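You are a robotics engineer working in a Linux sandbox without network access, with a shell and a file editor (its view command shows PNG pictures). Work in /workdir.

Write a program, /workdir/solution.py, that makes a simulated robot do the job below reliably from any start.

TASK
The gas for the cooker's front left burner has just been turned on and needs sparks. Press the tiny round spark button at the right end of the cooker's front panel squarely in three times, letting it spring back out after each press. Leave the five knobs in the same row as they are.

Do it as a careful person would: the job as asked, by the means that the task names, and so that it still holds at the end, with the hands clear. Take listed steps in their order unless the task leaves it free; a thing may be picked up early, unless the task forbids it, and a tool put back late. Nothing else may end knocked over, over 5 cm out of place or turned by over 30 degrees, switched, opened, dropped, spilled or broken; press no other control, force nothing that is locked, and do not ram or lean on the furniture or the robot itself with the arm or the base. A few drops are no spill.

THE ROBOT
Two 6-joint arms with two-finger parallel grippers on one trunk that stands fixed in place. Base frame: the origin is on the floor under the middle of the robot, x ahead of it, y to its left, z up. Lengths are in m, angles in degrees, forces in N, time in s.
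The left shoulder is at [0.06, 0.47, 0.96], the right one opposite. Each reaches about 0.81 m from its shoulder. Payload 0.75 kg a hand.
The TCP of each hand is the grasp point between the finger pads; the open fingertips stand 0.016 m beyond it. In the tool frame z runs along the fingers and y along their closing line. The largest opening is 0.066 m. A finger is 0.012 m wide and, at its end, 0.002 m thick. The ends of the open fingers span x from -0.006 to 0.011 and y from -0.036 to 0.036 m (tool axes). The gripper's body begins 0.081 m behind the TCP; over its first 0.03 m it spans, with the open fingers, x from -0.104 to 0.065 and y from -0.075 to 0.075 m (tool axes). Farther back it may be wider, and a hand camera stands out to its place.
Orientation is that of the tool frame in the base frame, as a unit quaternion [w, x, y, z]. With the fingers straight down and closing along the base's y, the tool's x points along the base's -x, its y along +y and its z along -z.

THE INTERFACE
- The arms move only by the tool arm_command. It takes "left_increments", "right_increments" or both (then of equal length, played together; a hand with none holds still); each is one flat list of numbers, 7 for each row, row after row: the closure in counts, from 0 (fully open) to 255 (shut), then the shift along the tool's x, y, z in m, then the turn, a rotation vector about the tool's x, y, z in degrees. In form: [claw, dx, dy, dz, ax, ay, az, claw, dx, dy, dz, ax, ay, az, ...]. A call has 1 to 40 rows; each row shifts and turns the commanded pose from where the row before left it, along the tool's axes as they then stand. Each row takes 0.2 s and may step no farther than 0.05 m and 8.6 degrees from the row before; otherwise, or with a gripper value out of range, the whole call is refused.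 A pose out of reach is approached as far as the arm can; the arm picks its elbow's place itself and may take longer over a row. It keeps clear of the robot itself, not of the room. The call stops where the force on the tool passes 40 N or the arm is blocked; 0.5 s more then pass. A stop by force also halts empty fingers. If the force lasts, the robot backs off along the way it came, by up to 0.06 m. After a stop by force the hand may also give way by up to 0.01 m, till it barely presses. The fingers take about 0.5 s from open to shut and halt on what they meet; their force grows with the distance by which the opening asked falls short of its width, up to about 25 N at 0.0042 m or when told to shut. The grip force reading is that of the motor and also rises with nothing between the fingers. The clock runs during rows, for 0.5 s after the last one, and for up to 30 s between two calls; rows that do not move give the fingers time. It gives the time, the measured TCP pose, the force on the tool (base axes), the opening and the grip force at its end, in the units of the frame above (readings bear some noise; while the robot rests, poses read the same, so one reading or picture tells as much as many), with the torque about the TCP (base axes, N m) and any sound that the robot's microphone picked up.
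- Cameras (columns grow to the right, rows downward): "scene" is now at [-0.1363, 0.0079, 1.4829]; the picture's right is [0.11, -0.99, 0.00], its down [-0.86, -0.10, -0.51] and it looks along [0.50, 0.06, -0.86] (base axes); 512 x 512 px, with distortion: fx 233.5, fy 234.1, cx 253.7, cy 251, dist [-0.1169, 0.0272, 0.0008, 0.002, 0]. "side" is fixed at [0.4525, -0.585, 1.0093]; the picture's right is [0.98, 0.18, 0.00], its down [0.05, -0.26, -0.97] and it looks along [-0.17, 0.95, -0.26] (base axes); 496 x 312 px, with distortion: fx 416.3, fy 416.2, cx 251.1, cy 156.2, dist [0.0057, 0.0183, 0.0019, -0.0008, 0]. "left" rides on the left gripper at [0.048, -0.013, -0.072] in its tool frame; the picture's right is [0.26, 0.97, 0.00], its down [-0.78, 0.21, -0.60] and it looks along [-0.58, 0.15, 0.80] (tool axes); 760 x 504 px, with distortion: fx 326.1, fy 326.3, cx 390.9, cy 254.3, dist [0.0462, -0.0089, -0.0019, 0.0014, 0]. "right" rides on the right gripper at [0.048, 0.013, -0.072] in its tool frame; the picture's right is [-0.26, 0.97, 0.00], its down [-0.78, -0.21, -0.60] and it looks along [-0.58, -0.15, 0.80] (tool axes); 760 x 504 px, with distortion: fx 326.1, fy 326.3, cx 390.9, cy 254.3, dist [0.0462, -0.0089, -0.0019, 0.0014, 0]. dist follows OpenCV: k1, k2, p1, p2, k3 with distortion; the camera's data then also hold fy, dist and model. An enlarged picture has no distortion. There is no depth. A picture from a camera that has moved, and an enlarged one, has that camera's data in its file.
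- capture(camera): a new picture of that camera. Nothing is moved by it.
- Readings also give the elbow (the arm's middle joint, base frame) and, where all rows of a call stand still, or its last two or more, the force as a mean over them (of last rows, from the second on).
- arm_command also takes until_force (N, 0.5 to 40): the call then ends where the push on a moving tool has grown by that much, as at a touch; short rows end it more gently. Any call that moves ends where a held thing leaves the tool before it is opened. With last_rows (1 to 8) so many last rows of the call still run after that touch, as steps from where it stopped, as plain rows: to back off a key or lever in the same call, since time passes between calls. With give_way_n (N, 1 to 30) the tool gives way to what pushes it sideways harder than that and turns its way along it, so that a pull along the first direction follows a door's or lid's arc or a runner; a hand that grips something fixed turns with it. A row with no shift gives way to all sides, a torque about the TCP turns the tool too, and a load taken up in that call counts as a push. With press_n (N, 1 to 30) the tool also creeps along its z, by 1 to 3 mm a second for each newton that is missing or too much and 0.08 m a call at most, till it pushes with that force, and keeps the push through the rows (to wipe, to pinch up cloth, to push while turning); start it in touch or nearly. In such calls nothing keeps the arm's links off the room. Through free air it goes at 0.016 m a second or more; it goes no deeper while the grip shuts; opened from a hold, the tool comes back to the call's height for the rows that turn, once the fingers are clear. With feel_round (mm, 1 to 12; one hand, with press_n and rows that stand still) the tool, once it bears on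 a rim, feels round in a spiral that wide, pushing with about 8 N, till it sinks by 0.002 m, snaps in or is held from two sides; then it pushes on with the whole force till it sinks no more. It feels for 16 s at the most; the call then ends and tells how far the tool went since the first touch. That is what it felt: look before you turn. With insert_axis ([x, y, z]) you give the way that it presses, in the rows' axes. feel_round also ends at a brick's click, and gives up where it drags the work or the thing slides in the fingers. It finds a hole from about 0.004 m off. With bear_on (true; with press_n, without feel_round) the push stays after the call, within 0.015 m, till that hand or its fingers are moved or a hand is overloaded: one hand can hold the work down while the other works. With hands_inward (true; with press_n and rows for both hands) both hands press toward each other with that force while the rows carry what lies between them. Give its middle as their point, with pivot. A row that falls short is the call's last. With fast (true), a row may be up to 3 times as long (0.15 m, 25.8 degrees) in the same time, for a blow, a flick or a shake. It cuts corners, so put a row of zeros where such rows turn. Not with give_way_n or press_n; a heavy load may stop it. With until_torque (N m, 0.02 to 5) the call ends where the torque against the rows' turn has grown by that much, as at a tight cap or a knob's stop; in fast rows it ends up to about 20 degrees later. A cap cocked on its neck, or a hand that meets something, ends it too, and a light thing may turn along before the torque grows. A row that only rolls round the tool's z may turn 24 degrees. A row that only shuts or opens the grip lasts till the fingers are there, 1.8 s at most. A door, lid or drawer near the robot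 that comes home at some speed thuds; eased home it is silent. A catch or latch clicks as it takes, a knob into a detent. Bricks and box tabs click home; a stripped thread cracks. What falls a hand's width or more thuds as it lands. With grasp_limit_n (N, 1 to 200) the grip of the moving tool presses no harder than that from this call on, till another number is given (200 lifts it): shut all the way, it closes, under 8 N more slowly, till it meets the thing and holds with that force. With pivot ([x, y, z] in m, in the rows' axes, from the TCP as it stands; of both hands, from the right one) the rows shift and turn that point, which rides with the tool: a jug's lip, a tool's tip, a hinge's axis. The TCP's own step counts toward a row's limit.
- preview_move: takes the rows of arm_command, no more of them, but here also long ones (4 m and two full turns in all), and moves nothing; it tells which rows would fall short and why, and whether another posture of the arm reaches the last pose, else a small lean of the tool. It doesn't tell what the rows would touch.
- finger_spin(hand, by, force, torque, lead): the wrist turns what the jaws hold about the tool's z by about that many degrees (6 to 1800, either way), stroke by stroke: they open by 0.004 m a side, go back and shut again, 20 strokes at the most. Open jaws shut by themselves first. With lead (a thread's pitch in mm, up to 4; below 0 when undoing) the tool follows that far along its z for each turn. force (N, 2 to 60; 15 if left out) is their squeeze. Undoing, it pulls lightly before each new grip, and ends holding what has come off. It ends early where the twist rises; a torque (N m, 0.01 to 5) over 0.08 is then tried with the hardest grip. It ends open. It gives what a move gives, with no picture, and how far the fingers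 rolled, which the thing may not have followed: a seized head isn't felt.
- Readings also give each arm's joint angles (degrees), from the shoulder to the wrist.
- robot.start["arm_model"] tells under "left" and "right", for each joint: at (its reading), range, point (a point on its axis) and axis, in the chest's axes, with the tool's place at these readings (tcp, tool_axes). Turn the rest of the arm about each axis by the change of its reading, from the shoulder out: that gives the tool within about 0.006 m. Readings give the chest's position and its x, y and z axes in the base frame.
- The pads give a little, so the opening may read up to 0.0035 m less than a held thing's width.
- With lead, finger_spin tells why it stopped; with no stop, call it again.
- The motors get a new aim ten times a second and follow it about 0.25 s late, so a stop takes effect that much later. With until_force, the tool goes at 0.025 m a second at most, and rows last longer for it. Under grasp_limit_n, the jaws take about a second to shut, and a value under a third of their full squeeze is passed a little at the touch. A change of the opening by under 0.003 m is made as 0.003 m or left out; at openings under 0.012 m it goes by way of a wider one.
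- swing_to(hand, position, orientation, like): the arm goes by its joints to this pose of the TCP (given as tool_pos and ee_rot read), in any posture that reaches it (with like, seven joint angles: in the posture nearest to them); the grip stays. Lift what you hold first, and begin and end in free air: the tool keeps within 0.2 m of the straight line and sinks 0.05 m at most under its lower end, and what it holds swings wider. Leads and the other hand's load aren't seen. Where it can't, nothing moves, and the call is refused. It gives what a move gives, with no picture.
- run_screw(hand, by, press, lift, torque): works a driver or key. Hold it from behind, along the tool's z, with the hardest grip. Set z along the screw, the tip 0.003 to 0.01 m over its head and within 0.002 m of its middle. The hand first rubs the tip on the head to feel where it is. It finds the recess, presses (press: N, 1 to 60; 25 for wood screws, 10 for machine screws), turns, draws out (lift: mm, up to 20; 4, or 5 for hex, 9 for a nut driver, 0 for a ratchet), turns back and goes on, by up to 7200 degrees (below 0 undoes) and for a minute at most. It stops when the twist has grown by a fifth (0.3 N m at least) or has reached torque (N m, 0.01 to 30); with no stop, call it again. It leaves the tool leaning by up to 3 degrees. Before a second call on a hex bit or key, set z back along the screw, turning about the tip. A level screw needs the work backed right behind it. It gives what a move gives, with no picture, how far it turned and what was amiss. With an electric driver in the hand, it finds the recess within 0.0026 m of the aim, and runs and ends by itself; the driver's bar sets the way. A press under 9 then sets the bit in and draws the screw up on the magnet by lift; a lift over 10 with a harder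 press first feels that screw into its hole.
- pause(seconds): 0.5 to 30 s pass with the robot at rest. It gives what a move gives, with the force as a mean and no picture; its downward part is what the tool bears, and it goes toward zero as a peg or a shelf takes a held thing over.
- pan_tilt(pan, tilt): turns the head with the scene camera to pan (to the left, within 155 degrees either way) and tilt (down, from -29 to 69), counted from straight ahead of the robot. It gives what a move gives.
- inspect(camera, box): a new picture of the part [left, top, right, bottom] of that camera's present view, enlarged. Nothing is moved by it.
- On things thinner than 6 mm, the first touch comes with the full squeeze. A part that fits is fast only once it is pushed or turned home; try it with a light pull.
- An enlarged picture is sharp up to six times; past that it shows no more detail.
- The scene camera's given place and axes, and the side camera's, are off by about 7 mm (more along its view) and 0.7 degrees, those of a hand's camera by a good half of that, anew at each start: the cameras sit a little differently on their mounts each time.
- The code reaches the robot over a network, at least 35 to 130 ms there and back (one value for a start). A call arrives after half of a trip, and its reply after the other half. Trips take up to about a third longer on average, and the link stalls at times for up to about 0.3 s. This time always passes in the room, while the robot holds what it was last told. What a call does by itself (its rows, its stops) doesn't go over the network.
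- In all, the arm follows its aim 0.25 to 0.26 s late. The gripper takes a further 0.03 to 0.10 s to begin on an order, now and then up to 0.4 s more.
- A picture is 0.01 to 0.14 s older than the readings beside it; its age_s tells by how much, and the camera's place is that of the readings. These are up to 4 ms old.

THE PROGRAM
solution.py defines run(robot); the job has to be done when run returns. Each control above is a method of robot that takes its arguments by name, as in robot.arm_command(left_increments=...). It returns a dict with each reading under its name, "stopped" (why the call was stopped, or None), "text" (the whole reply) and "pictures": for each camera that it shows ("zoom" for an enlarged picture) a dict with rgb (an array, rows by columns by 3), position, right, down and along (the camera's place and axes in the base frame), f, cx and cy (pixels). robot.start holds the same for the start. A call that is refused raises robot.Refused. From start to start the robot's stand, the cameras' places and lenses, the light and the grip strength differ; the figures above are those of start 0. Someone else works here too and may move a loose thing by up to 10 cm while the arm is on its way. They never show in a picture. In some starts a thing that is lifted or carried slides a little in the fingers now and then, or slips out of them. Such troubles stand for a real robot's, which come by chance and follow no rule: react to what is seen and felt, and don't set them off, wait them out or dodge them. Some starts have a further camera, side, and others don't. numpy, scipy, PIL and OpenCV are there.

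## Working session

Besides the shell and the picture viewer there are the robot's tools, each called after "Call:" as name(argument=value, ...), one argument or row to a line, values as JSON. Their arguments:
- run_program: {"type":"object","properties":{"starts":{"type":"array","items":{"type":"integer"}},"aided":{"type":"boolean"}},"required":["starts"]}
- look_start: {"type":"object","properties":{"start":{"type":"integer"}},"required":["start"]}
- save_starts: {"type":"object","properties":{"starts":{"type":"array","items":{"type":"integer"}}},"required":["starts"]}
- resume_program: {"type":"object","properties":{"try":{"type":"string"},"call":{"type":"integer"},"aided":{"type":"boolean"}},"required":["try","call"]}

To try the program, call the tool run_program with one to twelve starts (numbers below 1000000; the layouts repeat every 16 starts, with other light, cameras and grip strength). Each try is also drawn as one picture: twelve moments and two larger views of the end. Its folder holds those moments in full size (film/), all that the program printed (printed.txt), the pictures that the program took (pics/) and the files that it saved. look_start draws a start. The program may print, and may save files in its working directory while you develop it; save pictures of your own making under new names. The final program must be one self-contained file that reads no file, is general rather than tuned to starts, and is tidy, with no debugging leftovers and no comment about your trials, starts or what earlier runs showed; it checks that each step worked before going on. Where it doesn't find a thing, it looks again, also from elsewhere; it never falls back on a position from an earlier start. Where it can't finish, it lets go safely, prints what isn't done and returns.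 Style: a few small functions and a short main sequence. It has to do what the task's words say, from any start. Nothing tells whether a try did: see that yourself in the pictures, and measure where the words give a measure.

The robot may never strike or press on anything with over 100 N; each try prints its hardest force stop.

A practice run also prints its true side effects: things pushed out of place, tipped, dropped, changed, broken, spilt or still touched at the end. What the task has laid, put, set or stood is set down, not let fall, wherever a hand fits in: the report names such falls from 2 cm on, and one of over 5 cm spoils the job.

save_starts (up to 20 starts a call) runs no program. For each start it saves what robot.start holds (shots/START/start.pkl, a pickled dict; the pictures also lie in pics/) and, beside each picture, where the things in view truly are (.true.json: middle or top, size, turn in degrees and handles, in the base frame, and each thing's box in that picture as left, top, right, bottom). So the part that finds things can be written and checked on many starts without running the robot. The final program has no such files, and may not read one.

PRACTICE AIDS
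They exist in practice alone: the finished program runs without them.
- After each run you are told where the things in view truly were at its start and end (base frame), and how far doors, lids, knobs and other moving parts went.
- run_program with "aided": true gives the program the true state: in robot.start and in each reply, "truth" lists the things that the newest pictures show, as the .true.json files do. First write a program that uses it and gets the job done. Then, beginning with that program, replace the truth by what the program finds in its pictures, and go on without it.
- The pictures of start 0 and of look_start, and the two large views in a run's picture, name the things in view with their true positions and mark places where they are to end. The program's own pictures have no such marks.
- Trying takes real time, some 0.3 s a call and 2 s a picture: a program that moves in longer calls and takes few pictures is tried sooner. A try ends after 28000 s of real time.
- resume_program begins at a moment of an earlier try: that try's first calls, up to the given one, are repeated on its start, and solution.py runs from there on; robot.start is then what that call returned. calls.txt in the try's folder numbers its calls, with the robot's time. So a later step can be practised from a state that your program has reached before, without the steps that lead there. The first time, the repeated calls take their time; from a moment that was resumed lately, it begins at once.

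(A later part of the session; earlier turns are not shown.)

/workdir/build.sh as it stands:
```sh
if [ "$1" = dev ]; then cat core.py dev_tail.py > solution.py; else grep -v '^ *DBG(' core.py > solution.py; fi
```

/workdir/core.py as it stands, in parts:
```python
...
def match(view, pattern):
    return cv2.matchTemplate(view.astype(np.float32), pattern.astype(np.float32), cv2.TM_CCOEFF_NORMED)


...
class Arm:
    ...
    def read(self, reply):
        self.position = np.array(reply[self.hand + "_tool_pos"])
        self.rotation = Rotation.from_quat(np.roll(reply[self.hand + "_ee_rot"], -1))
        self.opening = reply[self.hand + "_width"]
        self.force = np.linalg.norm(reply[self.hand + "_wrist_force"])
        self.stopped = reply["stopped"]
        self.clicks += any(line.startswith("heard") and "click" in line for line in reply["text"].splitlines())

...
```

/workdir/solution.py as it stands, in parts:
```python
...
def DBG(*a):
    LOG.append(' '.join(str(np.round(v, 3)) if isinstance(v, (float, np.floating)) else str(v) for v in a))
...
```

Call:
run_program(
  starts=[108,109,110,111,112,113,114,115,116,117,118,119],
)

```text
start 108: the program ran to its end; ended at 62 s after 71 calls; force stops 0; side effects: none; picture: runs/011_start108/film.png
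truly, at the start (base frame, m): spark button middle [0.479, 0.042, 0.715], slid to -0.0 (shut 0.0, open 0.004); oven knob middle [0.473, 0.267, 0.715], turned to 0.0 degrees (shut 0.0, open 190.0); right back burner knob middle [0.473, 0.197, 0.715], turned to 0.0 degrees (shut 0.0, open 160.0); left back burner knob middle [0.473, 0.337, 0.715], turned to 0.0 degrees (shut 0.0, open 160.0); kettle middle [0.619, 0.349, 0.94], turned 125.0 degrees; right front burner knob middle [0.473, 0.127, 0.715], turned to 0.0 degrees (shut 0.0, open 160.0); left front burner knob middle [0.473, 0.407, 0.715], turned to 90.0 degrees (shut 0.0, open 160.0); pasta pot middle [0.785, 0.132, 0.908], turned 135.0 degrees; colander middle [0.785, 0.132, 0.965], turned 0.0 degrees; printed tea towel middle [0.614, -0.45, 0.831], its own corners [[0.514, -0.608, 0.831], [0.522, -0.607, 0.833], [0.497, -0.31, 0.833], [0.497, -0.311, 0.831]], 52% lying open; oven door middle [0.489, 0.237, 0.444], turned to 0.0 degrees (shut 0.0, open 88.0)
truly, at the end (base frame, m): spark button middle [0.479, 0.042, 0.715], slid to -0.0 (shut 0.0, open 0.004); left front burner knob middle [0.473, 0.407, 0.715], turned to 90.0 degrees (shut 0.0, open 160.0); left back burner knob middle [0.473, 0.337, 0.715], turned to 0.0 degrees (shut 0.0, open 160.0); kettle lid middle [0.61, 0.362, 0.955], turned 0.0 degrees; kettle middle [0.619, 0.349, 0.94], turned 125.0 degrees; oven knob middle [0.473, 0.267, 0.715], turned to 0.0 degrees (shut 0.0, open 190.0); printed tea towel middle [0.614, -0.45, 0.831], its own corners [[0.514, -0.608, 0.831], [0.522, -0.607, 0.833], [0.497, -0.31, 0.833], [0.497, -0.311, 0.831]], 52% lying open; right back burner knob middle [0.473, 0.197, 0.715], turned to 0.0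 degrees (shut 0.0, open 160.0); right front burner knob middle [0.473, 0.127, 0.715], turned to 0.0 degrees (shut 0.0, open 160.0)
truly, parts that move: spark button slides from 0 (shut) to 4 (open) mm: -0 at the start, -0 to 4 on the way, -0 at the end; oven knob turns from 0 (shut) to 190 (open) degrees: 0 at the start, 0 to 0 on the way, 0 at the end; right back burner knob turns from 0 (shut) to 160 (open) degrees: 0 at the start, 0 to 0 on the way, 0 at the end; left back burner knob turns from 0 (shut) to 160 (open) degrees: 0 at the start, 0 to 0 on the way, 0 at the end; right front burner knob turns from 0 (shut) to 160 (open) degrees: 0 at the start, 0 to 0 on the way, 0 at the end; left front burner knob turns from 0 (shut) to 160 (open) degrees: 90 at the start, 90 to 90 on the way, 90 at the end; oven door turns from 0 (shut) to 88 (open) degrees: 0 at the start, 0 to 0 on the way, 0 at the end
Pressed the spark button 3 times.

start 109: the program ran to its end; ended at 64 s after 65 calls; force stops 0; side effects: none; picture: runs/011_start109/film.png
truly, at the start (base frame, m): spark button middle [0.529, -0.058, 0.715], slid to -0.0 (shut 0.0, open 0.004); right back burner knob middle [0.523, 0.097, 0.715], turned to 0.0 degrees (shut 0.0, open 160.0); oven knob middle [0.523, 0.167, 0.715], turned to 0.0 degrees (shut 0.0, open 190.0); right front burner knob middle [0.523, 0.027, 0.715], turned to 0.0 degrees (shut 0.0, open 160.0); left back burner knob middle [0.523, 0.237, 0.715], turned to 0.0 degrees (shut 0.0, open 160.0); kettle middle [0.669, 0.249, 0.94], turned 125.0 degrees; left front burner knob middle [0.523, 0.307, 0.715], turned to 90.0 degrees (shut 0.0, open 160.0); printed tea towel middle [0.664, -0.55, 0.831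], its own corners [[0.564, -0.708, 0.831], [0.572, -0.707, 0.833], [0.547, -0.41, 0.833], [0.547, -0.411, 0.831]], 52% lying open; colander middle [0.835, 0.032, 0.965], turned 0.0 degrees; pasta pot middle [0.835, 0.032, 0.908], turned 135.0 degrees
truly, at the end (base frame, m): spark button middle [0.529, -0.058, 0.715], slid to -0.0 (shut 0.0, open 0.004); left front burner knob middle [0.523, 0.307, 0.715], turned to 90.0 degrees (shut 0.0, open 160.0); left back burner knob middle [0.523, 0.237, 0.715], turned to 0.0 degrees (shut 0.0, open 160.0); kettle lid middle [0.66, 0.262, 0.955], turned 0.0 degrees; kettle middle [0.669, 0.249, 0.94], turned 125.0 degrees; printed tea towel middle [0.664, -0.55, 0.831], its own corners [[0.564, -0.708, 0.831], [0.572, -0.707, 0.833], [0.547, -0.41, 0.833], [0.547, -0.411, 0.831]], 52% lying open; oven knob middle [0.523, 0.167, 0.715], turned to 0.0 degrees (shut 0.0, open 190.0)
truly, parts that move: spark button slides from 0 (shut) to 4 (open) mm: -0 at the start, -0 to 4 on the way, -0 at the end; right back burner knob turns from 0 (shut) to 160 (open) degrees: 0 at the start, 0 to 0 on the way, 0 at the end; oven knob turns from 0 (shut) to 190 (open) degrees: 0 at the start, 0 to 0 on the way, 0 at the end; right front burner knob turns from 0 (shut) to 160 (open) degrees: 0 at the start, 0 to 0 on the way, 0 at the end; left back burner knob turns from 0 (shut) to 160 (open) degrees: 0 at the start, 0 to 0 on the way, 0 at the end; left front burner knob turns from 0 (shut) to 160 (open) degrees: 90 at the start, 90 to 90 on the way, 90 at the end; oven door turns from 0 (shut) to 88 (open) degrees: 0 at the start, 0 to 0 on the way, 0 at the end
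Pressed the spark button 3 times.

start 110: the program ran to its end; ended at 60 s after 66 calls; force stops 0; side effects: none; picture: runs/011_start110/film.png
truly, at the start (base frame, m): spark button middle [0.529, -0.058, 0.715], slid to -0.0 (shut 0.0, open 0.004); right front burner knob middle [0.523, 0.027, 0.715], turned to 0.0 degrees (shut 0.0, open 160.0); right back burner knob middle [0.523, 0.097, 0.715], turned to 0.0 degrees (shut 0.0, open 160.0); oven knob middle [0.523, 0.167, 0.715], turned to 0.0 degrees (shut 0.0, open 190.0); left back burner knob middle [0.523, 0.237, 0.715], turned to 0.0 degrees (shut 0.0, open 160.0); printed tea towel middle [0.664, -0.55, 0.831], its own corners [[0.564, -0.708, 0.831], [0.572, -0.707, 0.833], [0.547, -0.41, 0.833], [0.547, -0.411, 0.831]], 52% lying open; left front burner knob middle [0.523, 0.307, 0.715], turned to 90.0 degrees (shut 0.0, open 160.0); kettle middle [0.669, 0.249, 0.94], turned 125.0 degrees; kettle lid middle [0.66, 0.262, 0.955], turned 0.0 degrees
truly, at the end (base frame, m): spark button middle [0.529, -0.058, 0.715], slid to -0.0 (shut 0.0, open 0.004); left front burner knob middle [0.523, 0.307, 0.715], turned to 90.0 degrees (shut 0.0, open 160.0); left back burner knob middle [0.523, 0.237, 0.715], turned to 0.0 degrees (shut 0.0, open 160.0); kettle lid middle [0.66, 0.262, 0.955], turned 0.0 degrees; kettle middle [0.669, 0.249, 0.94], turned 125.0 degrees; printed tea towel middle [0.664, -0.55, 0.831], its own corners [[0.564, -0.708, 0.831], [0.572, -0.707, 0.833], [0.547, -0.41, 0.833], [0.547, -0.411, 0.831]], 52% lying open; oven knob middle [0.523, 0.167, 0.715], turned to 0.0 degrees (shut 0.0, open 190.0)
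truly, parts that move: spark button slides from 0 (shut) to 4 (open) mm: -0 at the start, -0 to 4 on the way, -0 at the end; right front burner knob turns from 0 (shut) to 160 (open) degrees: 0 at the start, 0 to 0 on the way, 0 at the end; right back burner knob turns from 0 (shut) to 160 (open) degrees: 0 at the start, 0 to 0 on the way, 0 at the end; oven knob turns from 0 (shut) to 190 (open) degrees: 0 at the start, 0 to 0 on the way, 0 at the end; left back burner knob turns from 0 (shut) to 160 (open) degrees: 0 at the start, 0 to 0 on the way, 0 at the end; left front burner knob turns from 0 (shut) to 160 (open) degrees: 90 at the start, 90 to 90 on the way, 90 at the end; oven door turns from 0 (shut) to 88 (open) degrees: 0 at the start, 0 to 0 on the way, 0 at the end
Pressed the spark button 3 times.

start 111: the program ran to its end; ended at 64 s after 68 calls; force stops 0; side effects: none; picture: runs/011_start111/film.png
truly, at the start (base frame, m): spark button middle [0.529, -0.058, 0.715], slid to -0.0 (shut 0.0, open 0.004); right back burner knob middle [0.523, 0.097, 0.715], turned to 0.0 degrees (shut 0.0, open 160.0); oven knob middle [0.523, 0.167, 0.715], turned to 0.0 degrees (shut 0.0, open 190.0); right front burner knob middle [0.523, 0.027, 0.715], turned to 0.0 degrees (shut 0.0, open 160.0); left back burner knob middle [0.523, 0.237, 0.715], turned to 0.0 degrees (shut 0.0, open 160.0); kettle middle [0.669, 0.249, 0.94], turned 125.0 degrees; left front burner knob middle [0.523, 0.307, 0.715], turned to 90.0 degrees (shut 0.0, open 160.0); printed tea towel middle [0.664, -0.55, 0.831], its own corners [[0.564, -0.708, 0.831], [0.572, -0.707, 0.833], [0.547, -0.41, 0.833], [0.547, -0.411, 0.831]], 52% lying open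; colander middle [0.835, 0.032, 0.965], turned 0.0 degrees; pasta pot middle [0.835, 0.032, 0.908], turned 135.0 degrees
truly, at the end (base frame, m): spark button middle [0.529, -0.058, 0.715], slid to -0.0 (shut 0.0, open 0.004); left front burner knob middle [0.523, 0.307, 0.715], turned to 90.0 degrees (shut 0.0, open 160.0); left back burner knob middle [0.523, 0.237, 0.715], turned to 0.0 degrees (shut 0.0, open 160.0); kettle lid middle [0.66, 0.262, 0.955], turned 0.0 degrees; kettle middle [0.669, 0.249, 0.94], turned 125.0 degrees; oven knob middle [0.523, 0.167, 0.715], turned to 0.0 degrees (shut 0.0, open 190.0); printed tea towel middle [0.664, -0.55, 0.831], its own corners [[0.564, -0.708, 0.831], [0.572, -0.707, 0.833], [0.547, -0.41, 0.833], [0.547, -0.411, 0.831]], 52% lying open
truly, parts that move: spark button slides from 0 (shut) to 4 (open) mm: -0 at the start, -0 to 4 on the way, -0 at the end; right back burner knob turns from 0 (shut) to 160 (open) degrees: 0 at the start, 0 to 0 on the way, 0 at the end; oven knob turns from 0 (shut) to 190 (open) degrees: 0 at the start, 0 to 0 on the way, 0 at the end; right front burner knob turns from 0 (shut) to 160 (open) degrees: 0 at the start, 0 to 0 on the way, 0 at the end; left back burner knob turns from 0 (shut) to 160 (open) degrees: 0 at the start, 0 to 0 on the way, 0 at the end; left front burner knob turns from 0 (shut) to 160 (open) degrees: 90 at the start, 90 to 90 on the way, 90 at the end; oven door turns from 0 (shut) to 88 (open) degrees: 0 at the start, 0 to 0 on the way, 0 at the end
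Pressed the spark button 3 times.

start 112: the program ran to its end; ended at 65 s after 73 calls; force stops 0; side effects: none; picture: runs/011_start112/film.png
truly, at the start (base frame, m): spark button middle [0.529, 0.042, 0.715], slid to -0.0 (shut 0.0, open 0.004); oven knob middle [0.523, 0.267, 0.715], turned to 0.0 degrees (shut 0.0, open 190.0); left back burner knob middle [0.523, 0.337, 0.715], turned to 0.0 degrees (shut 0.0, open 160.0); right back burner knob middle [0.523, 0.197, 0.715], turned to 0.0 degrees (shut 0.0, open 160.0); left front burner knob middle [0.523, 0.407, 0.715], turned to 90.0 degrees (shut 0.0, open 160.0); right front burner knob middle [0.523, 0.127, 0.715], turned to 0.0 degrees (shut 0.0, open 160.0); kettle middle [0.669, 0.349, 0.94], turned 125.0 degrees; kettle lid middle [0.66, 0.362, 0.955], turned 0.0 degrees; pasta pot middle [0.835, 0.132, 0.908], turned 135.0 degrees
truly, at the end (base frame, m): spark button middle [0.529, 0.042, 0.715], slid to -0.0 (shut 0.0, open 0.004); left front burner knob middle [0.523, 0.407, 0.715], turned to 90.0 degrees (shut 0.0, open 160.0); left back burner knob middle [0.523, 0.337, 0.715], turned to 0.0 degrees (shut 0.0, open 160.0); kettle lid middle [0.66, 0.362, 0.955], turned 0.0 degrees; oven knob middle [0.523, 0.267, 0.715], turned to 0.0 degrees (shut 0.0, open 190.0); kettle middle [0.669, 0.349, 0.94], turned 125.0 degrees; printed tea towel middle [0.664, -0.45, 0.831], its own corners [[0.564, -0.608, 0.831], [0.572, -0.607, 0.833], [0.547, -0.31, 0.833], [0.547, -0.311, 0.831]], 52% lying open; right back burner knob middle [0.523, 0.197, 0.715], turned to 0.0 degrees (shut 0.0, open 160.0)
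truly, parts that move: spark button slides from 0 (shut) to 4 (open) mm: -0 at the start, -0 to 4 on the way, -0 at the end; oven knob turns from 0 (shut) to 190 (open) degrees: 0 at the start, 0 to 0 on the way, 0 at the end; left back burner knob turns from 0 (shut) to 160 (open) degrees: 0 at the start, 0 to 0 on the way, 0 at the end; right back burner knob turns from 0 (shut) to 160 (open) degrees: 0 at the start, 0 to 0 on the way, 0 at the end; left front burner knob turns from 0 (shut) to 160 (open) degrees: 90 at the start, 90 to 90 on the way, 90 at the end; right front burner knob turns from 0 (shut) to 160 (open) degrees: 0 at the start, 0 to 0 on the way, 0 at the end; oven door turns from 0 (shut) to 88 (open) degrees: 0 at the start, 0 to 0 on the way, 0 at the end
Pressed the spark button 3 times.

start 113: the program ran to its end; ended at 58 s after 67 calls; force stops 0; side effects: none; picture: runs/011_start113/film.png
truly, at the start (base frame, m): spark button middle [0.479, -0.008, 0.715], slid to -0.0 (shut 0.0, open 0.004); oven knob middle [0.473, 0.217, 0.715], turned to 0.0 degrees (shut 0.0, open 190.0); right back burner knob middle [0.473, 0.147, 0.715], turned to 0.0 degrees (shut 0.0, open 160.0); left back burner knob middle [0.473, 0.287, 0.715], turned to 0.0 degrees (shut 0.0, open 160.0); right front burner knob middle [0.473, 0.077, 0.715], turned to 0.0 degrees (shut 0.0, open 160.0); kettle middle [0.619, 0.299, 0.94], turned 125.0 degrees; left front burner knob middle [0.473, 0.357, 0.715], turned to 90.0 degrees (shut 0.0, open 160.0); kettle lid middle [0.61, 0.312, 0.955], turned 0.0 degrees; pasta pot middle [0.785, 0.082, 0.908], turned 135.0 degrees; colander middle [0.785, 0.082, 0.965], turned 0.0 degrees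; oven door middle [0.489, 0.187, 0.444], turned to 0.0 degrees (shut 0.0, open 88.0); printed tea towel middle [0.614, -0.5, 0.831], its own corners [[0.514, -0.658, 0.831], [0.522, -0.657, 0.833], [0.497, -0.36, 0.833], [0.497, -0.361, 0.831]], 52% lying open
truly, at the end (base frame, m): spark button middle [0.479, -0.008, 0.715], slid to -0.0 (shut 0.0, open 0.004); left front burner knob middle [0.473, 0.357, 0.715], turned to 90.0 degrees (shut 0.0, open 160.0); left back burner knob middle [0.473, 0.287, 0.715], turned to 0.0 degrees (shut 0.0, open 160.0); kettle lid middle [0.61, 0.312, 0.955], turned 0.0 degrees; kettle middle [0.619, 0.299, 0.94], turned 125.0 degrees; printed tea towel middle [0.614, -0.5, 0.831], its own corners [[0.514, -0.658, 0.831], [0.522, -0.657, 0.833], [0.497, -0.36, 0.833], [0.497, -0.361, 0.831]], 52% lying open; oven knob middle [0.473, 0.217, 0.715], turned to 0.0 degrees (shut 0.0, open 190.0); right back burner knob middle [0.473, 0.147, 0.715], turned to 0.0 degrees (shut 0.0, open 160.0)
truly, parts that move: spark button slides from 0 (shut) to 4 (open) mm: -0 at the start, -0 to 4 on the way, -0 at the end; oven knob turns from 0 (shut) to 190 (open) degrees: 0 at the start, 0 to 0 on the way, 0 at the end; right back burner knob turns from 0 (shut) to 160 (open) degrees: 0 at the start, 0 to 0 on the way, 0 at the end; left back burner knob turns from 0 (shut) to 160 (open) degrees: 0 at the start, 0 to 0 on the way, 0 at the end; right front burner knob turns from 0 (shut) to 160 (open) degrees: 0 at the start, 0 to 0 on the way, 0 at the end; left front burner knob turns from 0 (shut) to 160 (open) degrees: 90 at the start, 90 to 90 on the way, 90 at the end; oven door turns from 0 (shut) to 88 (open) degrees: 0 at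 the start, 0 to 0 on the way, 0 at the end
Pressed the spark button 3 times.

start 114: the program ran to its end; ended at 60 s after 65 calls; force stops 0; side effects: none; picture: runs/011_start114/film.png
truly, at the start (base frame, m): spark button middle [0.479, 0.042, 0.715], slid to -0.0 (shut 0.0, open 0.004); right back burner knob middle [0.473, 0.197, 0.715], turned to 0.0 degrees (shut 0.0, open 160.0); right front burner knob middle [0.473, 0.127, 0.715], turned to 0.0 degrees (shut 0.0, open 160.0); oven knob middle [0.473, 0.267, 0.715], turned to 0.0 degrees (shut 0.0, open 190.0); kettle lid middle [0.61, 0.362, 0.955], turned 0.0 degrees; left back burner knob middle [0.473, 0.337, 0.715], turned to 0.0 degrees (shut 0.0, open 160.0); kettle middle [0.619, 0.349, 0.94], turned 125.0 degrees; left front burner knob middle [0.473, 0.407, 0.715], turned to 90.0 degrees (shut 0.0, open 160.0); colander middle [0.785, 0.132, 0.965], turned 0.0 degrees; pasta pot middle [0.785, 0.132, 0.908], turned 135.0 degrees; printed tea towel middle [0.614, -0.45, 0.831], its own corners [[0.514, -0.608, 0.831], [0.522, -0.607, 0.833], [0.497, -0.31, 0.833], [0.497, -0.311, 0.831]], 52% lying open
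truly, at the end (base frame, m): spark button middle [0.479, 0.042, 0.715], slid to -0.0 (shut 0.0, open 0.004); left front burner knob middle [0.473, 0.407, 0.715], turned to 90.0 degrees (shut 0.0, open 160.0); left back burner knob middle [0.473, 0.337, 0.715], turned to 0.0 degrees (shut 0.0, open 160.0); kettle lid middle [0.61, 0.362, 0.955], turned 0.0 degrees; kettle middle [0.619, 0.349, 0.94], turned 125.0 degrees; oven knob middle [0.473, 0.267, 0.715], turned to 0.0 degrees (shut 0.0, open 190.0); printed tea towel middle [0.614, -0.45, 0.831], its own corners [[0.514, -0.608, 0.831], [0.522, -0.607, 0.833], [0.497, -0.31, 0.833], [0.497, -0.311, 0.831]], 52% lying open; right back burner knob middle [0.473, 0.197, 0.715], turned to 0.0 degrees (shut 0.0, open 160.0); right front burner knob middle [0.473, 0.127, 0.715], turned to 0.0 degrees (shut 0.0, open 160.0)
truly, parts that move: spark button slides from 0 (shut) to 4 (open) mm: -0 at the start, -0 to 4 on the way, -0 at the end; right back burner knob turns from 0 (shut) to 160 (open) degrees: 0 at the start, 0 to 0 on the way, 0 at the end; right front burner knob turns from 0 (shut) to 160 (open) degrees: 0 at the start, 0 to 0 on the way, 0 at the end; oven knob turns from 0 (shut) to 190 (open) degrees: 0 at the start, 0 to 0 on the way, 0 at the end; left back burner knob turns from 0 (shut) to 160 (open) degrees: 0 at the start, 0 to 0 on the way, 0 at the end; left front burner knob turns from 0 (shut) to 160 (open) degrees: 90 at the start, 90 to 90 on the way, 90 at the end; oven door turns from 0 (shut) to 88 (open) degrees: 0 at the start, 0 to 0 on the way, 0 at the end
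Pressed the spark button 3 times.

start 115: the program ran to its end; ended at 56 s after 63 calls; force stops 0; side effects: none; picture: runs/011_start115/film.png
truly, at the start (base frame, m): spark button middle [0.529, -0.058, 0.715], slid to -0.0 (shut 0.0, open 0.004); right back burner knob middle [0.523, 0.097, 0.715], turned to 0.0 degrees (shut 0.0, open 160.0); oven knob middle [0.523, 0.167, 0.715], turned to 0.0 degrees (shut 0.0, open 190.0); right front burner knob middle [0.523, 0.027, 0.715], turned to 0.0 degrees (shut 0.0, open 160.0); left back burner knob middle [0.523, 0.237, 0.715], turned to 0.0 degrees (shut 0.0, open 160.0); printed tea towel middle [0.664, -0.55, 0.831], its own corners [[0.564, -0.708, 0.831], [0.572, -0.707, 0.833], [0.547, -0.41, 0.833], [0.547, -0.411, 0.831]], 52% lying open; kettle lid middle [0.66, 0.262, 0.955], turned 0.0 degrees; kettle middle [0.669, 0.249, 0.94], turned 125.0 degrees; left front burner knob middle [0.523, 0.307, 0.715], turned to 90.0 degrees (shut 0.0, open 160.0); pasta pot middle [0.835, 0.032, 0.908], turned 135.0 degrees; colander middle [0.835, 0.032, 0.965], turned 0.0 degrees
truly, at the end (base frame, m): spark button middle [0.529, -0.058, 0.715], slid to -0.0 (shut 0.0, open 0.004); left front burner knob middle [0.523, 0.307, 0.715], turned to 90.0 degrees (shut 0.0, open 160.0); left back burner knob middle [0.523, 0.237, 0.715], turned to 0.0 degrees (shut 0.0, open 160.0); kettle lid middle [0.66, 0.262, 0.955], turned 0.0 degrees; kettle middle [0.669, 0.249, 0.94], turned 125.0 degrees; printed tea towel middle [0.664, -0.55, 0.831], its own corners [[0.564, -0.708, 0.831], [0.572, -0.707, 0.833], [0.547, -0.41, 0.833], [0.547, -0.411, 0.831]], 52% lying open; oven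 knob middle [0.523, 0.167, 0.715], turned to 0.0 degrees (shut 0.0, open 190.0)
truly, parts that move: spark button slides from 0 (shut) to 4 (open) mm: -0 at the start, -0 to 4 on the way, -0 at the end; right back burner knob turns from 0 (shut) to 160 (open) degrees: 0 at the start, 0 to 0 on the way, 0 at the end; oven knob turns from 0 (shut) to 190 (open) degrees: 0 at the start, 0 to 0 on the way, 0 at the end; right front burner knob turns from 0 (shut) to 160 (open) degrees: 0 at the start, 0 to 0 on the way, 0 at the end; left back burner knob turns from 0 (shut) to 160 (open) degrees: 0 at the start, 0 to 0 on the way, 0 at the end; left front burner knob turns from 0 (shut) to 160 (open) degrees: 90 at the start, 90 to 90 on the way, 90 at the end; oven door turns from 0 (shut) to 88 (open) degrees: 0 at the start, 0 to 0 on the way, 0 at the end
Pressed the spark button 3 times.

start 116: the program ran to its end; ended at 60 s after 66 calls; force stops 0; side effects: none; picture: runs/011_start116/film.png
truly, at the start (base frame, m): spark button middle [0.529, 0.042, 0.715], slid to -0.0 (shut 0.0, open 0.004); oven knob middle [0.523, 0.267, 0.715], turned to 0.0 degrees (shut 0.0, open 190.0); kettle lid middle [0.66, 0.362, 0.955], turned 0.0 degrees; kettle middle [0.669, 0.349, 0.94], turned 125.0 degrees; left back burner knob middle [0.523, 0.337, 0.715], turned to 0.0 degrees (shut 0.0, open 160.0); right back burner knob middle [0.523, 0.197, 0.715], turned to 0.0 degrees (shut 0.0, open 160.0); left front burner knob middle [0.523, 0.407, 0.715], turned to 90.0 degrees (shut 0.0, open 160.0); right front burner knob middle [0.523, 0.127, 0.715], turned to 0.0 degrees (shut 0.0, open 160.0); printed tea towel middle [0.664, -0.45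, 0.831], its own corners [[0.564, -0.608, 0.831], [0.572, -0.607, 0.833], [0.547, -0.31, 0.833], [0.547, -0.311, 0.831]], 52% lying open; pasta pot middle [0.835, 0.132, 0.908], turned 135.0 degrees; colander middle [0.835, 0.132, 0.965], turned 0.0 degrees
truly, at the end (base frame, m): spark button middle [0.529, 0.042, 0.715], slid to -0.0 (shut 0.0, open 0.004); left front burner knob middle [0.523, 0.407, 0.715], turned to 90.0 degrees (shut 0.0, open 160.0); left back burner knob middle [0.523, 0.337, 0.715], turned to 0.0 degrees (shut 0.0, open 160.0); kettle lid middle [0.66, 0.362, 0.955], turned 0.0 degrees; oven knob middle [0.523, 0.267, 0.715], turned to 0.0 degrees (shut 0.0, open 190.0); kettle middle [0.669, 0.349, 0.94], turned 125.0 degrees; printed tea towel middle [0.664, -0.45, 0.831], its own corners [[0.564, -0.608, 0.831], [0.572, -0.607, 0.833], [0.547, -0.31, 0.833], [0.547, -0.311, 0.831]], 52% lying open; right back burner knob middle [0.523, 0.197, 0.715], turned to 0.0 degrees (shut 0.0, open 160.0)
truly, parts that move: spark button slides from 0 (shut) to 4 (open) mm: -0 at the start, -0 to 4 on the way, -0 at the end; oven knob turns from 0 (shut) to 190 (open) degrees: 0 at the start, 0 to 0 on the way, 0 at the end; left back burner knob turns from 0 (shut) to 160 (open) degrees: 0 at the start, 0 to 0 on the way, 0 at the end; right back burner knob turns from 0 (shut) to 160 (open) degrees: 0 at the start, 0 to 0 on the way, 0 at the end; left front burner knob turns from 0 (shut) to 160 (open) degrees: 90 at the start, 90 to 90 on the way, 90 at the end; right front burner knob turns from 0 (shut) to 160 (open) degrees: 0 at the start, 0 to 0 on the way, 0 at the end; oven door turns from 0 (shut) to 88 (open) degrees: 0 at the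 start, 0 to 0 on the way, 0 at the end
Pressed the spark button 3 times.

start 117: the program ran to its end; ended at 64 s after 66 calls; force stops 0; side effects: none; picture: runs/011_start117/film.png
truly, at the start (base frame, m): spark button middle [0.479, -0.008, 0.715], slid to -0.0 (shut 0.0, open 0.004); right back burner knob middle [0.473, 0.147, 0.715], turned to 0.0 degrees (shut 0.0, open 160.0); oven knob middle [0.473, 0.217, 0.715], turned to 0.0 degrees (shut 0.0, open 190.0); right front burner knob middle [0.473, 0.077, 0.715], turned to 0.0 degrees (shut 0.0, open 160.0); left back burner knob middle [0.473, 0.287, 0.715], turned to 0.0 degrees (shut 0.0, open 160.0); kettle middle [0.619, 0.299, 0.94], turned 125.0 degrees; kettle lid middle [0.61, 0.312, 0.955], turned 0.0 degrees; left front burner knob middle [0.473, 0.357, 0.715], turned to 90.0 degrees (shut 0.0, open 160.0); pasta pot middle [0.785, 0.082, 0.908], turned 135.0 degrees; printed tea towel middle [0.614, -0.5, 0.831], its own corners [[0.514, -0.658, 0.831], [0.522, -0.657, 0.833], [0.497, -0.36, 0.833], [0.497, -0.361, 0.831]], 52% lying open; colander middle [0.785, 0.082, 0.965], turned 0.0 degrees; oven door middle [0.489, 0.187, 0.444], turned to 0.0 degrees (shut 0.0, open 88.0)
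truly, at the end (base frame, m): spark button middle [0.479, -0.008, 0.715], slid to -0.0 (shut 0.0, open 0.004); left front burner knob middle [0.473, 0.357, 0.715], turned to 90.0 degrees (shut 0.0, open 160.0); left back burner knob middle [0.473, 0.287, 0.715], turned to 0.0 degrees (shut 0.0, open 160.0); kettle lid middle [0.61, 0.312, 0.955], turned 0.0 degrees; kettle middle [0.619, 0.299, 0.94], turned 125.0 degrees; printed tea towel middle [0.614, -0.5, 0.831], its own corners [[0.514, -0.658, 0.831], [0.522, -0.657, 0.833], [0.497, -0.36, 0.833], [0.497, -0.361, 0.831]], 52% lying open; oven knob middle [0.473, 0.217, 0.715], turned to 0.0 degrees (shut 0.0, open 190.0); right back burner knob middle [0.473, 0.147, 0.715], turned to 0.0 degrees (shut 0.0, open 160.0)
truly, parts that move: spark button slides from 0 (shut) to 4 (open) mm: -0 at the start, -0 to 4 on the way, -0 at the end; right back burner knob turns from 0 (shut) to 160 (open) degrees: 0 at the start, 0 to 0 on the way, 0 at the end; oven knob turns from 0 (shut) to 190 (open) degrees: 0 at the start, 0 to 0 on the way, 0 at the end; right front burner knob turns from 0 (shut) to 160 (open) degrees: 0 at the start, 0 to 0 on the way, 0 at the end; left back burner knob turns from 0 (shut) to 160 (open) degrees: 0 at the start, 0 to 0 on the way, 0 at the end; left front burner knob turns from 0 (shut) to 160 (open) degrees: 90 at the start, 90 to 90 on the way, 90 at the end; oven door turns from 0 (shut) to 88 (open) degrees: 0 at the start, 0 to 0 on the way, 0 at the end
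Pressed the spark button 3 times.

start 118: the program ran to its end; ended at 63 s after 67 calls; force stops 0; side effects: none; picture: runs/011_start118/film.png
truly, at the start (base frame, m): spark button middle [0.479, 0.042, 0.715], slid to -0.0 (shut 0.0, open 0.004); kettle middle [0.619, 0.349, 0.94], turned 125.0 degrees; kettle lid middle [0.61, 0.362, 0.955], turned 0.0 degrees; oven knob middle [0.473, 0.267, 0.715], turned to 0.0 degrees (shut 0.0, open 190.0); left back burner knob middle [0.473, 0.337, 0.715], turned to 0.0 degrees (shut 0.0, open 160.0); right back burner knob middle [0.473, 0.197, 0.715], turned to 0.0 degrees (shut 0.0, open 160.0); left front burner knob middle [0.473, 0.407, 0.715], turned to 90.0 degrees (shut 0.0, open 160.0); right front burner knob middle [0.473, 0.127, 0.715], turned to 0.0 degrees (shut 0.0, open 160.0); pasta pot middle [0.785, 0.132, 0.908], turned 135.0 degrees; colander middle [0.785, 0.132, 0.965], turned 0.0 degrees; printed tea towel middle [0.614, -0.45, 0.831], its own corners [[0.514, -0.608, 0.831], [0.522, -0.607, 0.833], [0.497, -0.31, 0.833], [0.497, -0.311, 0.831]], 52% lying open; oven door middle [0.489, 0.237, 0.444], turned to 0.0 degrees (shut 0.0, open 88.0)
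truly, at the end (base frame, m): spark button middle [0.479, 0.042, 0.715], slid to -0.0 (shut 0.0, open 0.004); left front burner knob middle [0.473, 0.407, 0.715], turned to 90.0 degrees (shut 0.0, open 160.0); left back burner knob middle [0.473, 0.337, 0.715], turned to 0.0 degrees (shut 0.0, open 160.0); kettle lid middle [0.61, 0.362, 0.955], turned 0.0 degrees; kettle middle [0.619, 0.349, 0.94], turned 125.0 degrees; oven knob middle [0.473, 0.267, 0.715], turned to 0.0 degrees (shut 0.0, open 190.0); printed tea towel middle [0.614, -0.45, 0.831], its own corners [[0.514, -0.608, 0.831], [0.522, -0.607, 0.833], [0.497, -0.31, 0.833], [0.497, -0.311, 0.831]], 52% lying open; right back burner knob middle [0.473, 0.197, 0.715], turned to 0.0 degrees (shut 0.0, open 160.0); right front burner knob middle [0.473, 0.127, 0.715], turned to 0.0 degrees (shut 0.0, open 160.0)
truly, parts that move: spark button slides from 0 (shut) to 4 (open) mm: -0 at the start, -0 to 4 on the way, -0 at the end; oven knob turns from 0 (shut) to 190 (open) degrees: 0 at the start, 0 to 0 on the way, 0 at the end; left back burner knob turns from 0 (shut) to 160 (open) degrees: 0 at the start, 0 to 0 on the way, 0 at the end; right back burner knob turns from 0 (shut) to 160 (open) degrees: 0 at the start, 0 to 0 on the way, 0 at the end; left front burner knob turns from 0 (shut) to 160 (open) degrees: 90 at the start, 90 to 90 on the way, 90 at the end; right front burner knob turns from 0 (shut) to 160 (open) degrees: 0 at the start, 0 to 0 on the way, 0 at the end; oven door turns from 0 (shut) to 88 (open) degrees: 0 at the start, 0 to 0 on the way, 0 at the end
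Pressed the spark button 3 times.

start 119: the program ran to its end; ended at 60 s after 66 calls; force stops 0; side effects: none; picture: runs/011_start119/film.png
truly, at the start (base frame, m): spark button middle [0.529, -0.058, 0.715], slid to -0.0 (shut 0.0, open 0.004); right back burner knob middle [0.523, 0.097, 0.715], turned to 0.0 degrees (shut 0.0, open 160.0); oven knob middle [0.523, 0.167, 0.715], turned to 0.0 degrees (shut 0.0, open 190.0); right front burner knob middle [0.523, 0.027, 0.715], turned to 0.0 degrees (shut 0.0, open 160.0); left back burner knob middle [0.523, 0.237, 0.715], turned to 0.0 degrees (shut 0.0, open 160.0); left front burner knob middle [0.523, 0.307, 0.715], turned to 90.0 degrees (shut 0.0, open 160.0); printed tea towel middle [0.664, -0.55, 0.831], its own corners [[0.564, -0.708, 0.831], [0.572, -0.707, 0.833], [0.547, -0.41, 0.833], [0.547, -0.411, 0.831]], 52% lying open; kettle middle [0.669, 0.249, 0.94], turned 125.0 degrees; kettle lid middle [0.66, 0.262, 0.955], turned 0.0 degrees
truly, at the end (base frame, m): spark button middle [0.529, -0.058, 0.715], slid to -0.0 (shut 0.0, open 0.004); left front burner knob middle [0.523, 0.307, 0.715], turned to 90.0 degrees (shut 0.0, open 160.0); left back burner knob middle [0.523, 0.237, 0.715], turned to 0.0 degrees (shut 0.0, open 160.0); kettle lid middle [0.66, 0.262, 0.955], turned 0.0 degrees; printed tea towel middle [0.664, -0.55, 0.831], its own corners [[0.564, -0.708, 0.831], [0.572, -0.707, 0.833], [0.547, -0.41, 0.833], [0.547, -0.411, 0.831]], 52% lying open; kettle middle [0.669, 0.249, 0.94], turned 125.0 degrees; oven knob middle [0.523, 0.167, 0.715], turned to 0.0 degrees (shut 0.0, open 190.0)
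truly, parts that move: spark button slides from 0 (shut) to 4 (open) mm: -0 at the start, -0 to 4 on the way, -0 at the end; right back burner knob turns from 0 (shut) to 160 (open) degrees: 0 at the start, 0 to 0 on the way, 0 at the end; oven knob turns from 0 (shut) to 190 (open) degrees: 0 at the start, 0 to 0 on the way, 0 at the end; right front burner knob turns from 0 (shut) to 160 (open) degrees: 0 at the start, 0 to 0 on the way, 0 at the end; left back burner knob turns from 0 (shut) to 160 (open) degrees: 0 at the start, 0 to 0 on the way, 0 at the end; left front burner knob turns from 0 (shut) to 160 (open) degrees: 90 at the start, 90 to 90 on the way, 90 at the end; oven door turns from 0 (shut) to 88 (open) degrees: 0 at the start, 0 to 0 on the way, 0 at the end
Pressed the spark button 3 times.
```

```bash
cd /workdir && python stats.py '011_*'; cat runs/011_start108/log.txt | sed -n '20,75p' | cut -c1-150
```

```text
108   | x+2.4 lat0.8 F14/23 now0.0 | x+3.0 lat1.3 F16/26 now0.0 | x+3.5 lat1.0 F20/27 now0.0 | t14 q68.3 wx0.237 disc0.92 rim0.53 pan 0.857/0.0 tips 1 lined 3 
109   | x-1.2 lat1.3 F22/32 now0.0 | x-1.6 lat1.6 F24/27 now0.0 | x-1.7 lat1.6 F23/27 now0.0 | t18 q68.1 wx0.264 disc0.93 rim0.54 pan 0.853/0.0 tips 1 lined 3 
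110   | x-0.8 lat1.3 F22/28 now0.0 | x-0.7 lat1.3 F21/28 now0.0 | x+0.4 lat1.0 F24/32 now0.0 | t16 q68.1 wx0.263 disc0.88 rim0.44 pan 0.847/0.0 tips 1 lined 3 
111   | x+0.1 lat0.7 F22/30 now0.0 | x+0.4 lat1.4 F17/32 now0.0 | x+0.3 lat0.6 F23/33 now0.0 | t16 q68.7 wx0.264 disc0.86 rim0.57 pan 0.889/0.0 tips 1 lined 3 
112   | x+0.0 lat0.6 F21/25 now0.0 | x+0.0 lat1.5 F18/27 now0.0 | x+0.4 lat1.1 F20/20 now0.0 | t16 q68.1 wx0.263 disc0.91 rim0.61 pan 0.894/0.0 tips 1 lined 4 
113   | x-0.1 lat1.0 F15/24 now0.0 | x-0.1 lat1.4 F10/23 now0.0 | x-0.6 lat1.1 F20/22 now0.0 | t18 q68.4 wx0.250 disc0.94 rim0.50 pan 0.889/0.0 tips 1 lined 3 
114   | x-1.1 lat0.6 F18/27 now0.0 | x+0.6 lat1.8 F11/27 now0.0 | x-0.6 lat0.6 F19/27 now0.0 | t14 q68.4 wx0.240 disc0.90 rim0.58 pan 0.898/0.0 tips 1 lined 3 
115   | x-1.5 lat1.0 F13/21 now0.0 | x+0.0 lat1.3 F26/33 now0.0 | x-0.1 lat0.7 F22/28 now0.0 | t18 q68.4 wx0.260 disc0.94 rim0.56 pan 0.844/0.0 tips 1 lined 3 
116   | x-0.5 lat1.7 F15/28 now0.0 | x-1.2 lat1.6 F19/30 now0.0 | x+0.0 lat1.2 F23/34 now0.0 | t15 q68.5 wx0.291 disc0.91 rim0.61 pan 0.898/0.0 tips 1 lined 3 
117   | x+0.2 lat1.2 F17/27 now0.0 | x+0.9 lat1.5 F13/23 now0.0 | x+0.9 lat1.0 F22/24 now0.0 | t16 q68.3 wx0.249 disc0.88 rim0.34 pan 0.888/0.0 tips 1 lined 3 
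118   | x+1.6 lat1.0 F19/27 now0.0 | x+0.9 lat1.9 F9/22 now0.0 | x+1.2 lat1.0 F20/26 now0.0 | t14 q68.4 wx0.234 disc0.88 rim0.47 pan 0.88/0.0 tips 1 lined 3 
119   | x-1.2 lat1.1 F22/34 now0.0 | x-1.2 lat1.3 F21/35 now0.0 | x+0.3 lat1.5 F22/29 now0.0 | t16 q68.4 wx0.268 disc0.88 rim0.50 pan 0.851/0.0 tips 1 lined 3 
  rim 0.661 40.008 [ 1 -5]
 16.9 l [-28.9  -2.3   7.4] F [-4.7, 9.0, 10.1] q 65.1 tilt 14.2 wx 0.238 w 0.038  
 17.7 l [-26.   -0.6   2.2] F [-5.4, 8.7, 10.7] q 66.0 tilt 14.2 wx 0.241 w 0.038  
 18.5 l [-23.4  -0.    0.6] F [-5.5, 9.3, 11.3] q 66.4 tilt 14.0 wx 0.244 w 0.038  
 19.2 l [-20.9  -0.4   0.1] F [-6.9, 10.6, 11.2] q 66.7 tilt 13.9 wx 0.246 w 0.038  
 20.0 l [-17.2  -0.2   0.5] F [-6.3, 9.8, 10.6] q 66.8 tilt 13.9 wx 0.250 w 0.038  
 20.8 l [-14.3   0.4  -0.2] F [-5.7, 9.3, 10.5] q 67.0 tilt 14.0 wx 0.253 w 0.038  
  disc 0.917 38.96 0.524
  rim 0.58 39.905 [ 2 -5]
lined [11.296 -1.004 -0.466] [475.016  53.427 708.762]
PRESS [-1.272 -1.307 16.701]
 21.7 l [-8.5 -0.6  0.9] F [-6.7, 9.4, 9.4] q 67.4 tilt 13.8 wx 0.256 w 0.0  
 22.5 l [-6.  -0.   0.6] F [-7.1, 9.5, 10.1] q 67.5 tilt 13.8 wx 0.259 w 0.0  
 23.2 l [-2.6 -0.3 -0.6] F [-7.2, 10.4, 10.7] q 67.8 tilt 13.8 wx 0.262 w 0.0  
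 24.0 l [-1.4  0.  -0.5] F [-6.1, 10.2, 10.7] q 67.9 tilt 13.9 wx 0.263 w 0.0  
 24.8 l [1.1 0.  0.1] F [-7.0, 10.2, 10.2] q 67.9 tilt 13.9 wx 0.266 w 0.0  
 25.6 l [ 2.5 -0.2 -0.1] F [-8.7, 11.5, 9.9] q 68.0 tilt 13.8 wx 0.267 w 0.0  
 26.3 l [ 3.4 -0.6 -0.5] F [-8.2, 10.2, 10.6] q 68.0 tilt 13.9 wx 0.268 w 0.0  
 27.1 l [ 4.9 -0.5 -0.4] F [-8.1, 7.0, 9.0] q 68.1 tilt 14.0 wx 0.270 w 0.0  ['heard: click']
 27.9 l [ 6.4 -0.9 -0.9] F [-12.6, 13.1, 14.0] q 68.2 tilt 14.0 wx 0.271 w 0.0  
 28.6 l [-19.2   7.3  -5.4] F [5.7, -11.0, -14.1] q 66.7 tilt 14.7 wx 0.246 w 0.0  
 29.4 l [-26.3   7.4  14.5] F [7.0, -9.3, -13.1] q 63.0 tilt 14.9 wx 0.239 w 0.0  
 30.2 l [-23.2   0.5  21.2] F [-3.5, 7.5, 4.1] q 62.9 tilt 14.3 wx 0.242 w 0.038  
 31.0 l [-20.6  -2.8  19.1] F [-6.3, 9.6, 10.1] q 63.8 tilt 14.0 wx 0.244 w 0.038  
 31.7 l [-17.1  -0.8  11.9] F [-6.3, 11.0, 9.8] q 65.0 tilt 14.1 wx 0.248 w 0.038  
 32.5 l [-14.2  -0.3   3.6] F [-6.4, 10.0, 10.5] q 66.5 tilt 13.9 wx 0.250 w 0.038  
 33.3 l [-12.   -0.3   1.2] F [-5.9, 9.8, 10.0] q 67.0 tilt 14.0 wx 0.253 w 0.038  
  disc 0.917 37.394 0.558
  rim 0.527 40.651 [ 2 -6]
lined [11.639 -0.044 -0.441] [475.082  53.378 708.795]
PRESS [-1.272 -1.307 16.701]
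 34.2 l [-8.8 -0.3  0.8] F [-7.0, 11.0, 9.9] q 67.4 tilt 13.7 wx 0.256 w 0.0  
 35.0 l [-6.1 -0.8  0. ] F [-6.7, 9.5, 11.4] q 67.7 tilt 13.8 wx 0.258 w 0.0  
 35.7 l [-2.5  0.3  0.2] F [-6.9, 10.6, 10.1] q 67.7 tilt 13.7 wx 0.262 w 0.0  
 36.5 l [-0.9 -0.2  0.1] F [-6.7, 9.5, 10.9] q 67.8 tilt 13.8 wx 0.264 w 0.0  
 37.3 l [ 0.4  0.4 -0.1] F [-7.6, 10.3, 9.6] q 67.8 tilt 13.8 wx 0.265 w 0.0  
 38.0 l [ 2.2 -0.2 -0.2] F [-9.0, 10.7, 10.4] q 68.0 tilt 13.8 wx 0.267 w 0.0  
 38.8 l [ 3.7 -1.  -0.9] F [-9.6, 12.4, 11.6] q 68.2 tilt 13.8 wx 0.268 w 0.0  
 39.6 l [ 4.7 -1.1 -0.7] F [-7.8, 7.5, 8.3] q 68.2 tilt 13.9 wx 0.269 w 0.0  
 40.4 l [ 5.5 -0.9 -1. ] F [-9.9, 8.5, 9.0] q 68.2 tilt 13.9 wx 0.270 w 0.0  ['heard: click']
 41.1 l [ 6.6 -1.5 -1.3] F [-16.0, 14.8, 13.5] q 68.3 tilt 14.2 wx 0.271 w 0.0  
 41.9 l [-17.7   8.   -4.6] F [5.7, -10.9, -14.6] q 66.6 tilt 14.9 wx 0.248 w 0.0  
 42.7 l [-26.8   8.1  14.4] F [6.7, -10.4, -14.2] q 63.0 tilt 14.9 wx 0.239 w 0.0  
 44.0 l [-23.    0.4  21.5] F [-4.2, 7.6, 5.2] q 62.9 tilt 14.2 wx 0.242 w 0.038  
 44.7 l [-19.9  -1.9  19.5] F [-7.4, 10.1, 11.1] q 63.8 tilt 13.9 wx 0.245 w 0.038  
 45.5 l [-16.8  -0.5  11.4] F [-6.1, 10.6, 10.4] q 65.1 tilt 14.0 wx 0.248 w 0.038  
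 46.3 l [-14.   -0.1   3.2] F [-5.7, 10.0, 11.0] q 66.6 tilt 14.0 wx 0.251 w 0.038  
 47.0 l [-12.1  -0.6   1.5] F [-6.4, 10.3, 10.6] q 67.1 tilt 14.0 wx 0.253 w 0.038  
  disc 0.927 38.129 0.494
  rim 0.548 39.918 [ 2 -5]
lined [11.755  0.134 -0.499] [475.009  53.155 708.985]
PRESS [-1.272 -1.307 16.701]
 48.0 l [-9.1 -0.2  0.1] F [-6.0, 12.0, 10.8] q 67.3 tilt 14.1 wx 0.256 w 0.0  
 48.7 l [-5.9 -0.5  0.4] F [-6.5, 11.1, 10.3] q 67.4 tilt 14.1 wx 0.259 w 0.0  
 49.5 l [-3.4  0.1 -0.4] F [-7.2, 10.3, 11.2] q 67.6 tilt 14.1 wx 0.261 w 0.0  
 50.3 l [-1.6  0.1 -0. ] F [-7.3, 10.2, 9.8] q 67.6 tilt 14.0 wx 0.263 w 0.0  
```

```bash
cd /workdir && cat > pre.py <<'E'
import re,glob,numpy as np
rows=[]
for run in sorted(glob.glob('runs/01[01]_*')+glob.glob('runs/008_*')):
    L=open(run+'/log.txt').read().split('\n')
    out=[];cur=None
    for l in L:
        if l.startswith('PRESS'): cur=[];out.append(cur)
        m=re.match(r'\s*([\d.]+) ([lr]) \[([^\]]*)\] F \[([^\]]*)\]',l)
        if m and cur is not None: cur.append((np.linalg.norm(np.array(m[4].split(','),float)),'click' in l))
    pre=[];free=[];post=[];n=[]
    for c in out:
        k=[i for i,r in enumerate(c) if r[1]]
        n.append(len(k)); k=k[0]
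        pre.append(max(r[0] for r in c[:k+1])); free.append(np.mean([r[0] for r in c[:3]])); post.append(c[k+1][0])
    print(run[5:],'free %.0f pre %.0f post %.0f'%(max(free),max(pre),max(post)),n)
E
python pre.py
```

```text
008_start10 free 18 pre 21 post 25 [1, 1, 1]
008_start11 free 18 pre 21 post 31 [1, 1, 1]
008_start12 free 17 pre 20 post 27 [1, 1, 1]
008_start13 free 20 pre 24 post 32 [1, 1, 1]
008_start14 free 19 pre 22 post 32 [1, 1, 1]
008_start15 free 20 pre 25 post 36 [1, 1, 1]
008_start17 free 17 pre 22 post 28 [1, 1, 1]
008_start8 free 18 pre 20 post 27 [1, 1, 1]
010_start100 free 18 pre 20 post 28 [1, 1, 1]
010_start101 free 19 pre 23 post 31 [1, 1, 1]
010_start102 free 17 pre 20 post 28 [1, 1, 1]
010_start103 free 19 pre 22 post 31 [1, 1, 1]
010_start104 free 17 pre 22 post 31 [1, 1, 1]
010_start105 free 18 pre 21 post 27 [1, 1, 1]
010_start106 free 18 pre 20 post 28 [1, 1, 1]
010_start107 free 18 pre 23 post 33 [1, 1, 1]
011_start108 free 17 pre 20 post 27 [1, 1, 1]
011_start109 free 20 pre 24 post 32 [1, 1, 1]
011_start110 free 19 pre 24 post 32 [1, 1, 1]
011_start111 free 20 pre 23 post 33 [1, 1, 1]
011_start112 free 17 pre 21 post 27 [1, 1, 1]
011_start113 free 17 pre 20 post 24 [1, 1, 1]
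011_start114 free 18 pre 21 post 27 [1, 1, 1]
011_start115 free 19 pre 26 post 33 [1, 1, 1]
011_start116 free 18 pre 23 post 34 [1, 1, 1]
011_start117 free 19 pre 22 post 27 [1, 1, 1]
011_start118 free 17 pre 20 post 27 [1, 1, 1]
011_start119 free 19 pre 23 post 35 [1, 1, 1]
```

```bash
cd /workdir && sh build.sh dev && cat >> solution.py <<'E'

# ---- fault injection
def failing(fn, calls):
    n = [0]
    def wrapped(*a, **k):
        n[0] += 1
        out = fn(*a, **k)
        DBG('CALL', fn.__name__, n[0], 'found' if out is not None else 'NONE', 'dropped' if n[0] in calls else '', out)
        return None if n[0] in calls else out
    return wrapped
find_panel = failing(find_panel, {1, 2, 3, 4})
find_fingertip = failing(find_fingertip, {1, 2, 3})
find_button = failing(find_button, {1, 2, 3, 10, 11, 12, 15})
E
```

```text
(no output)
```

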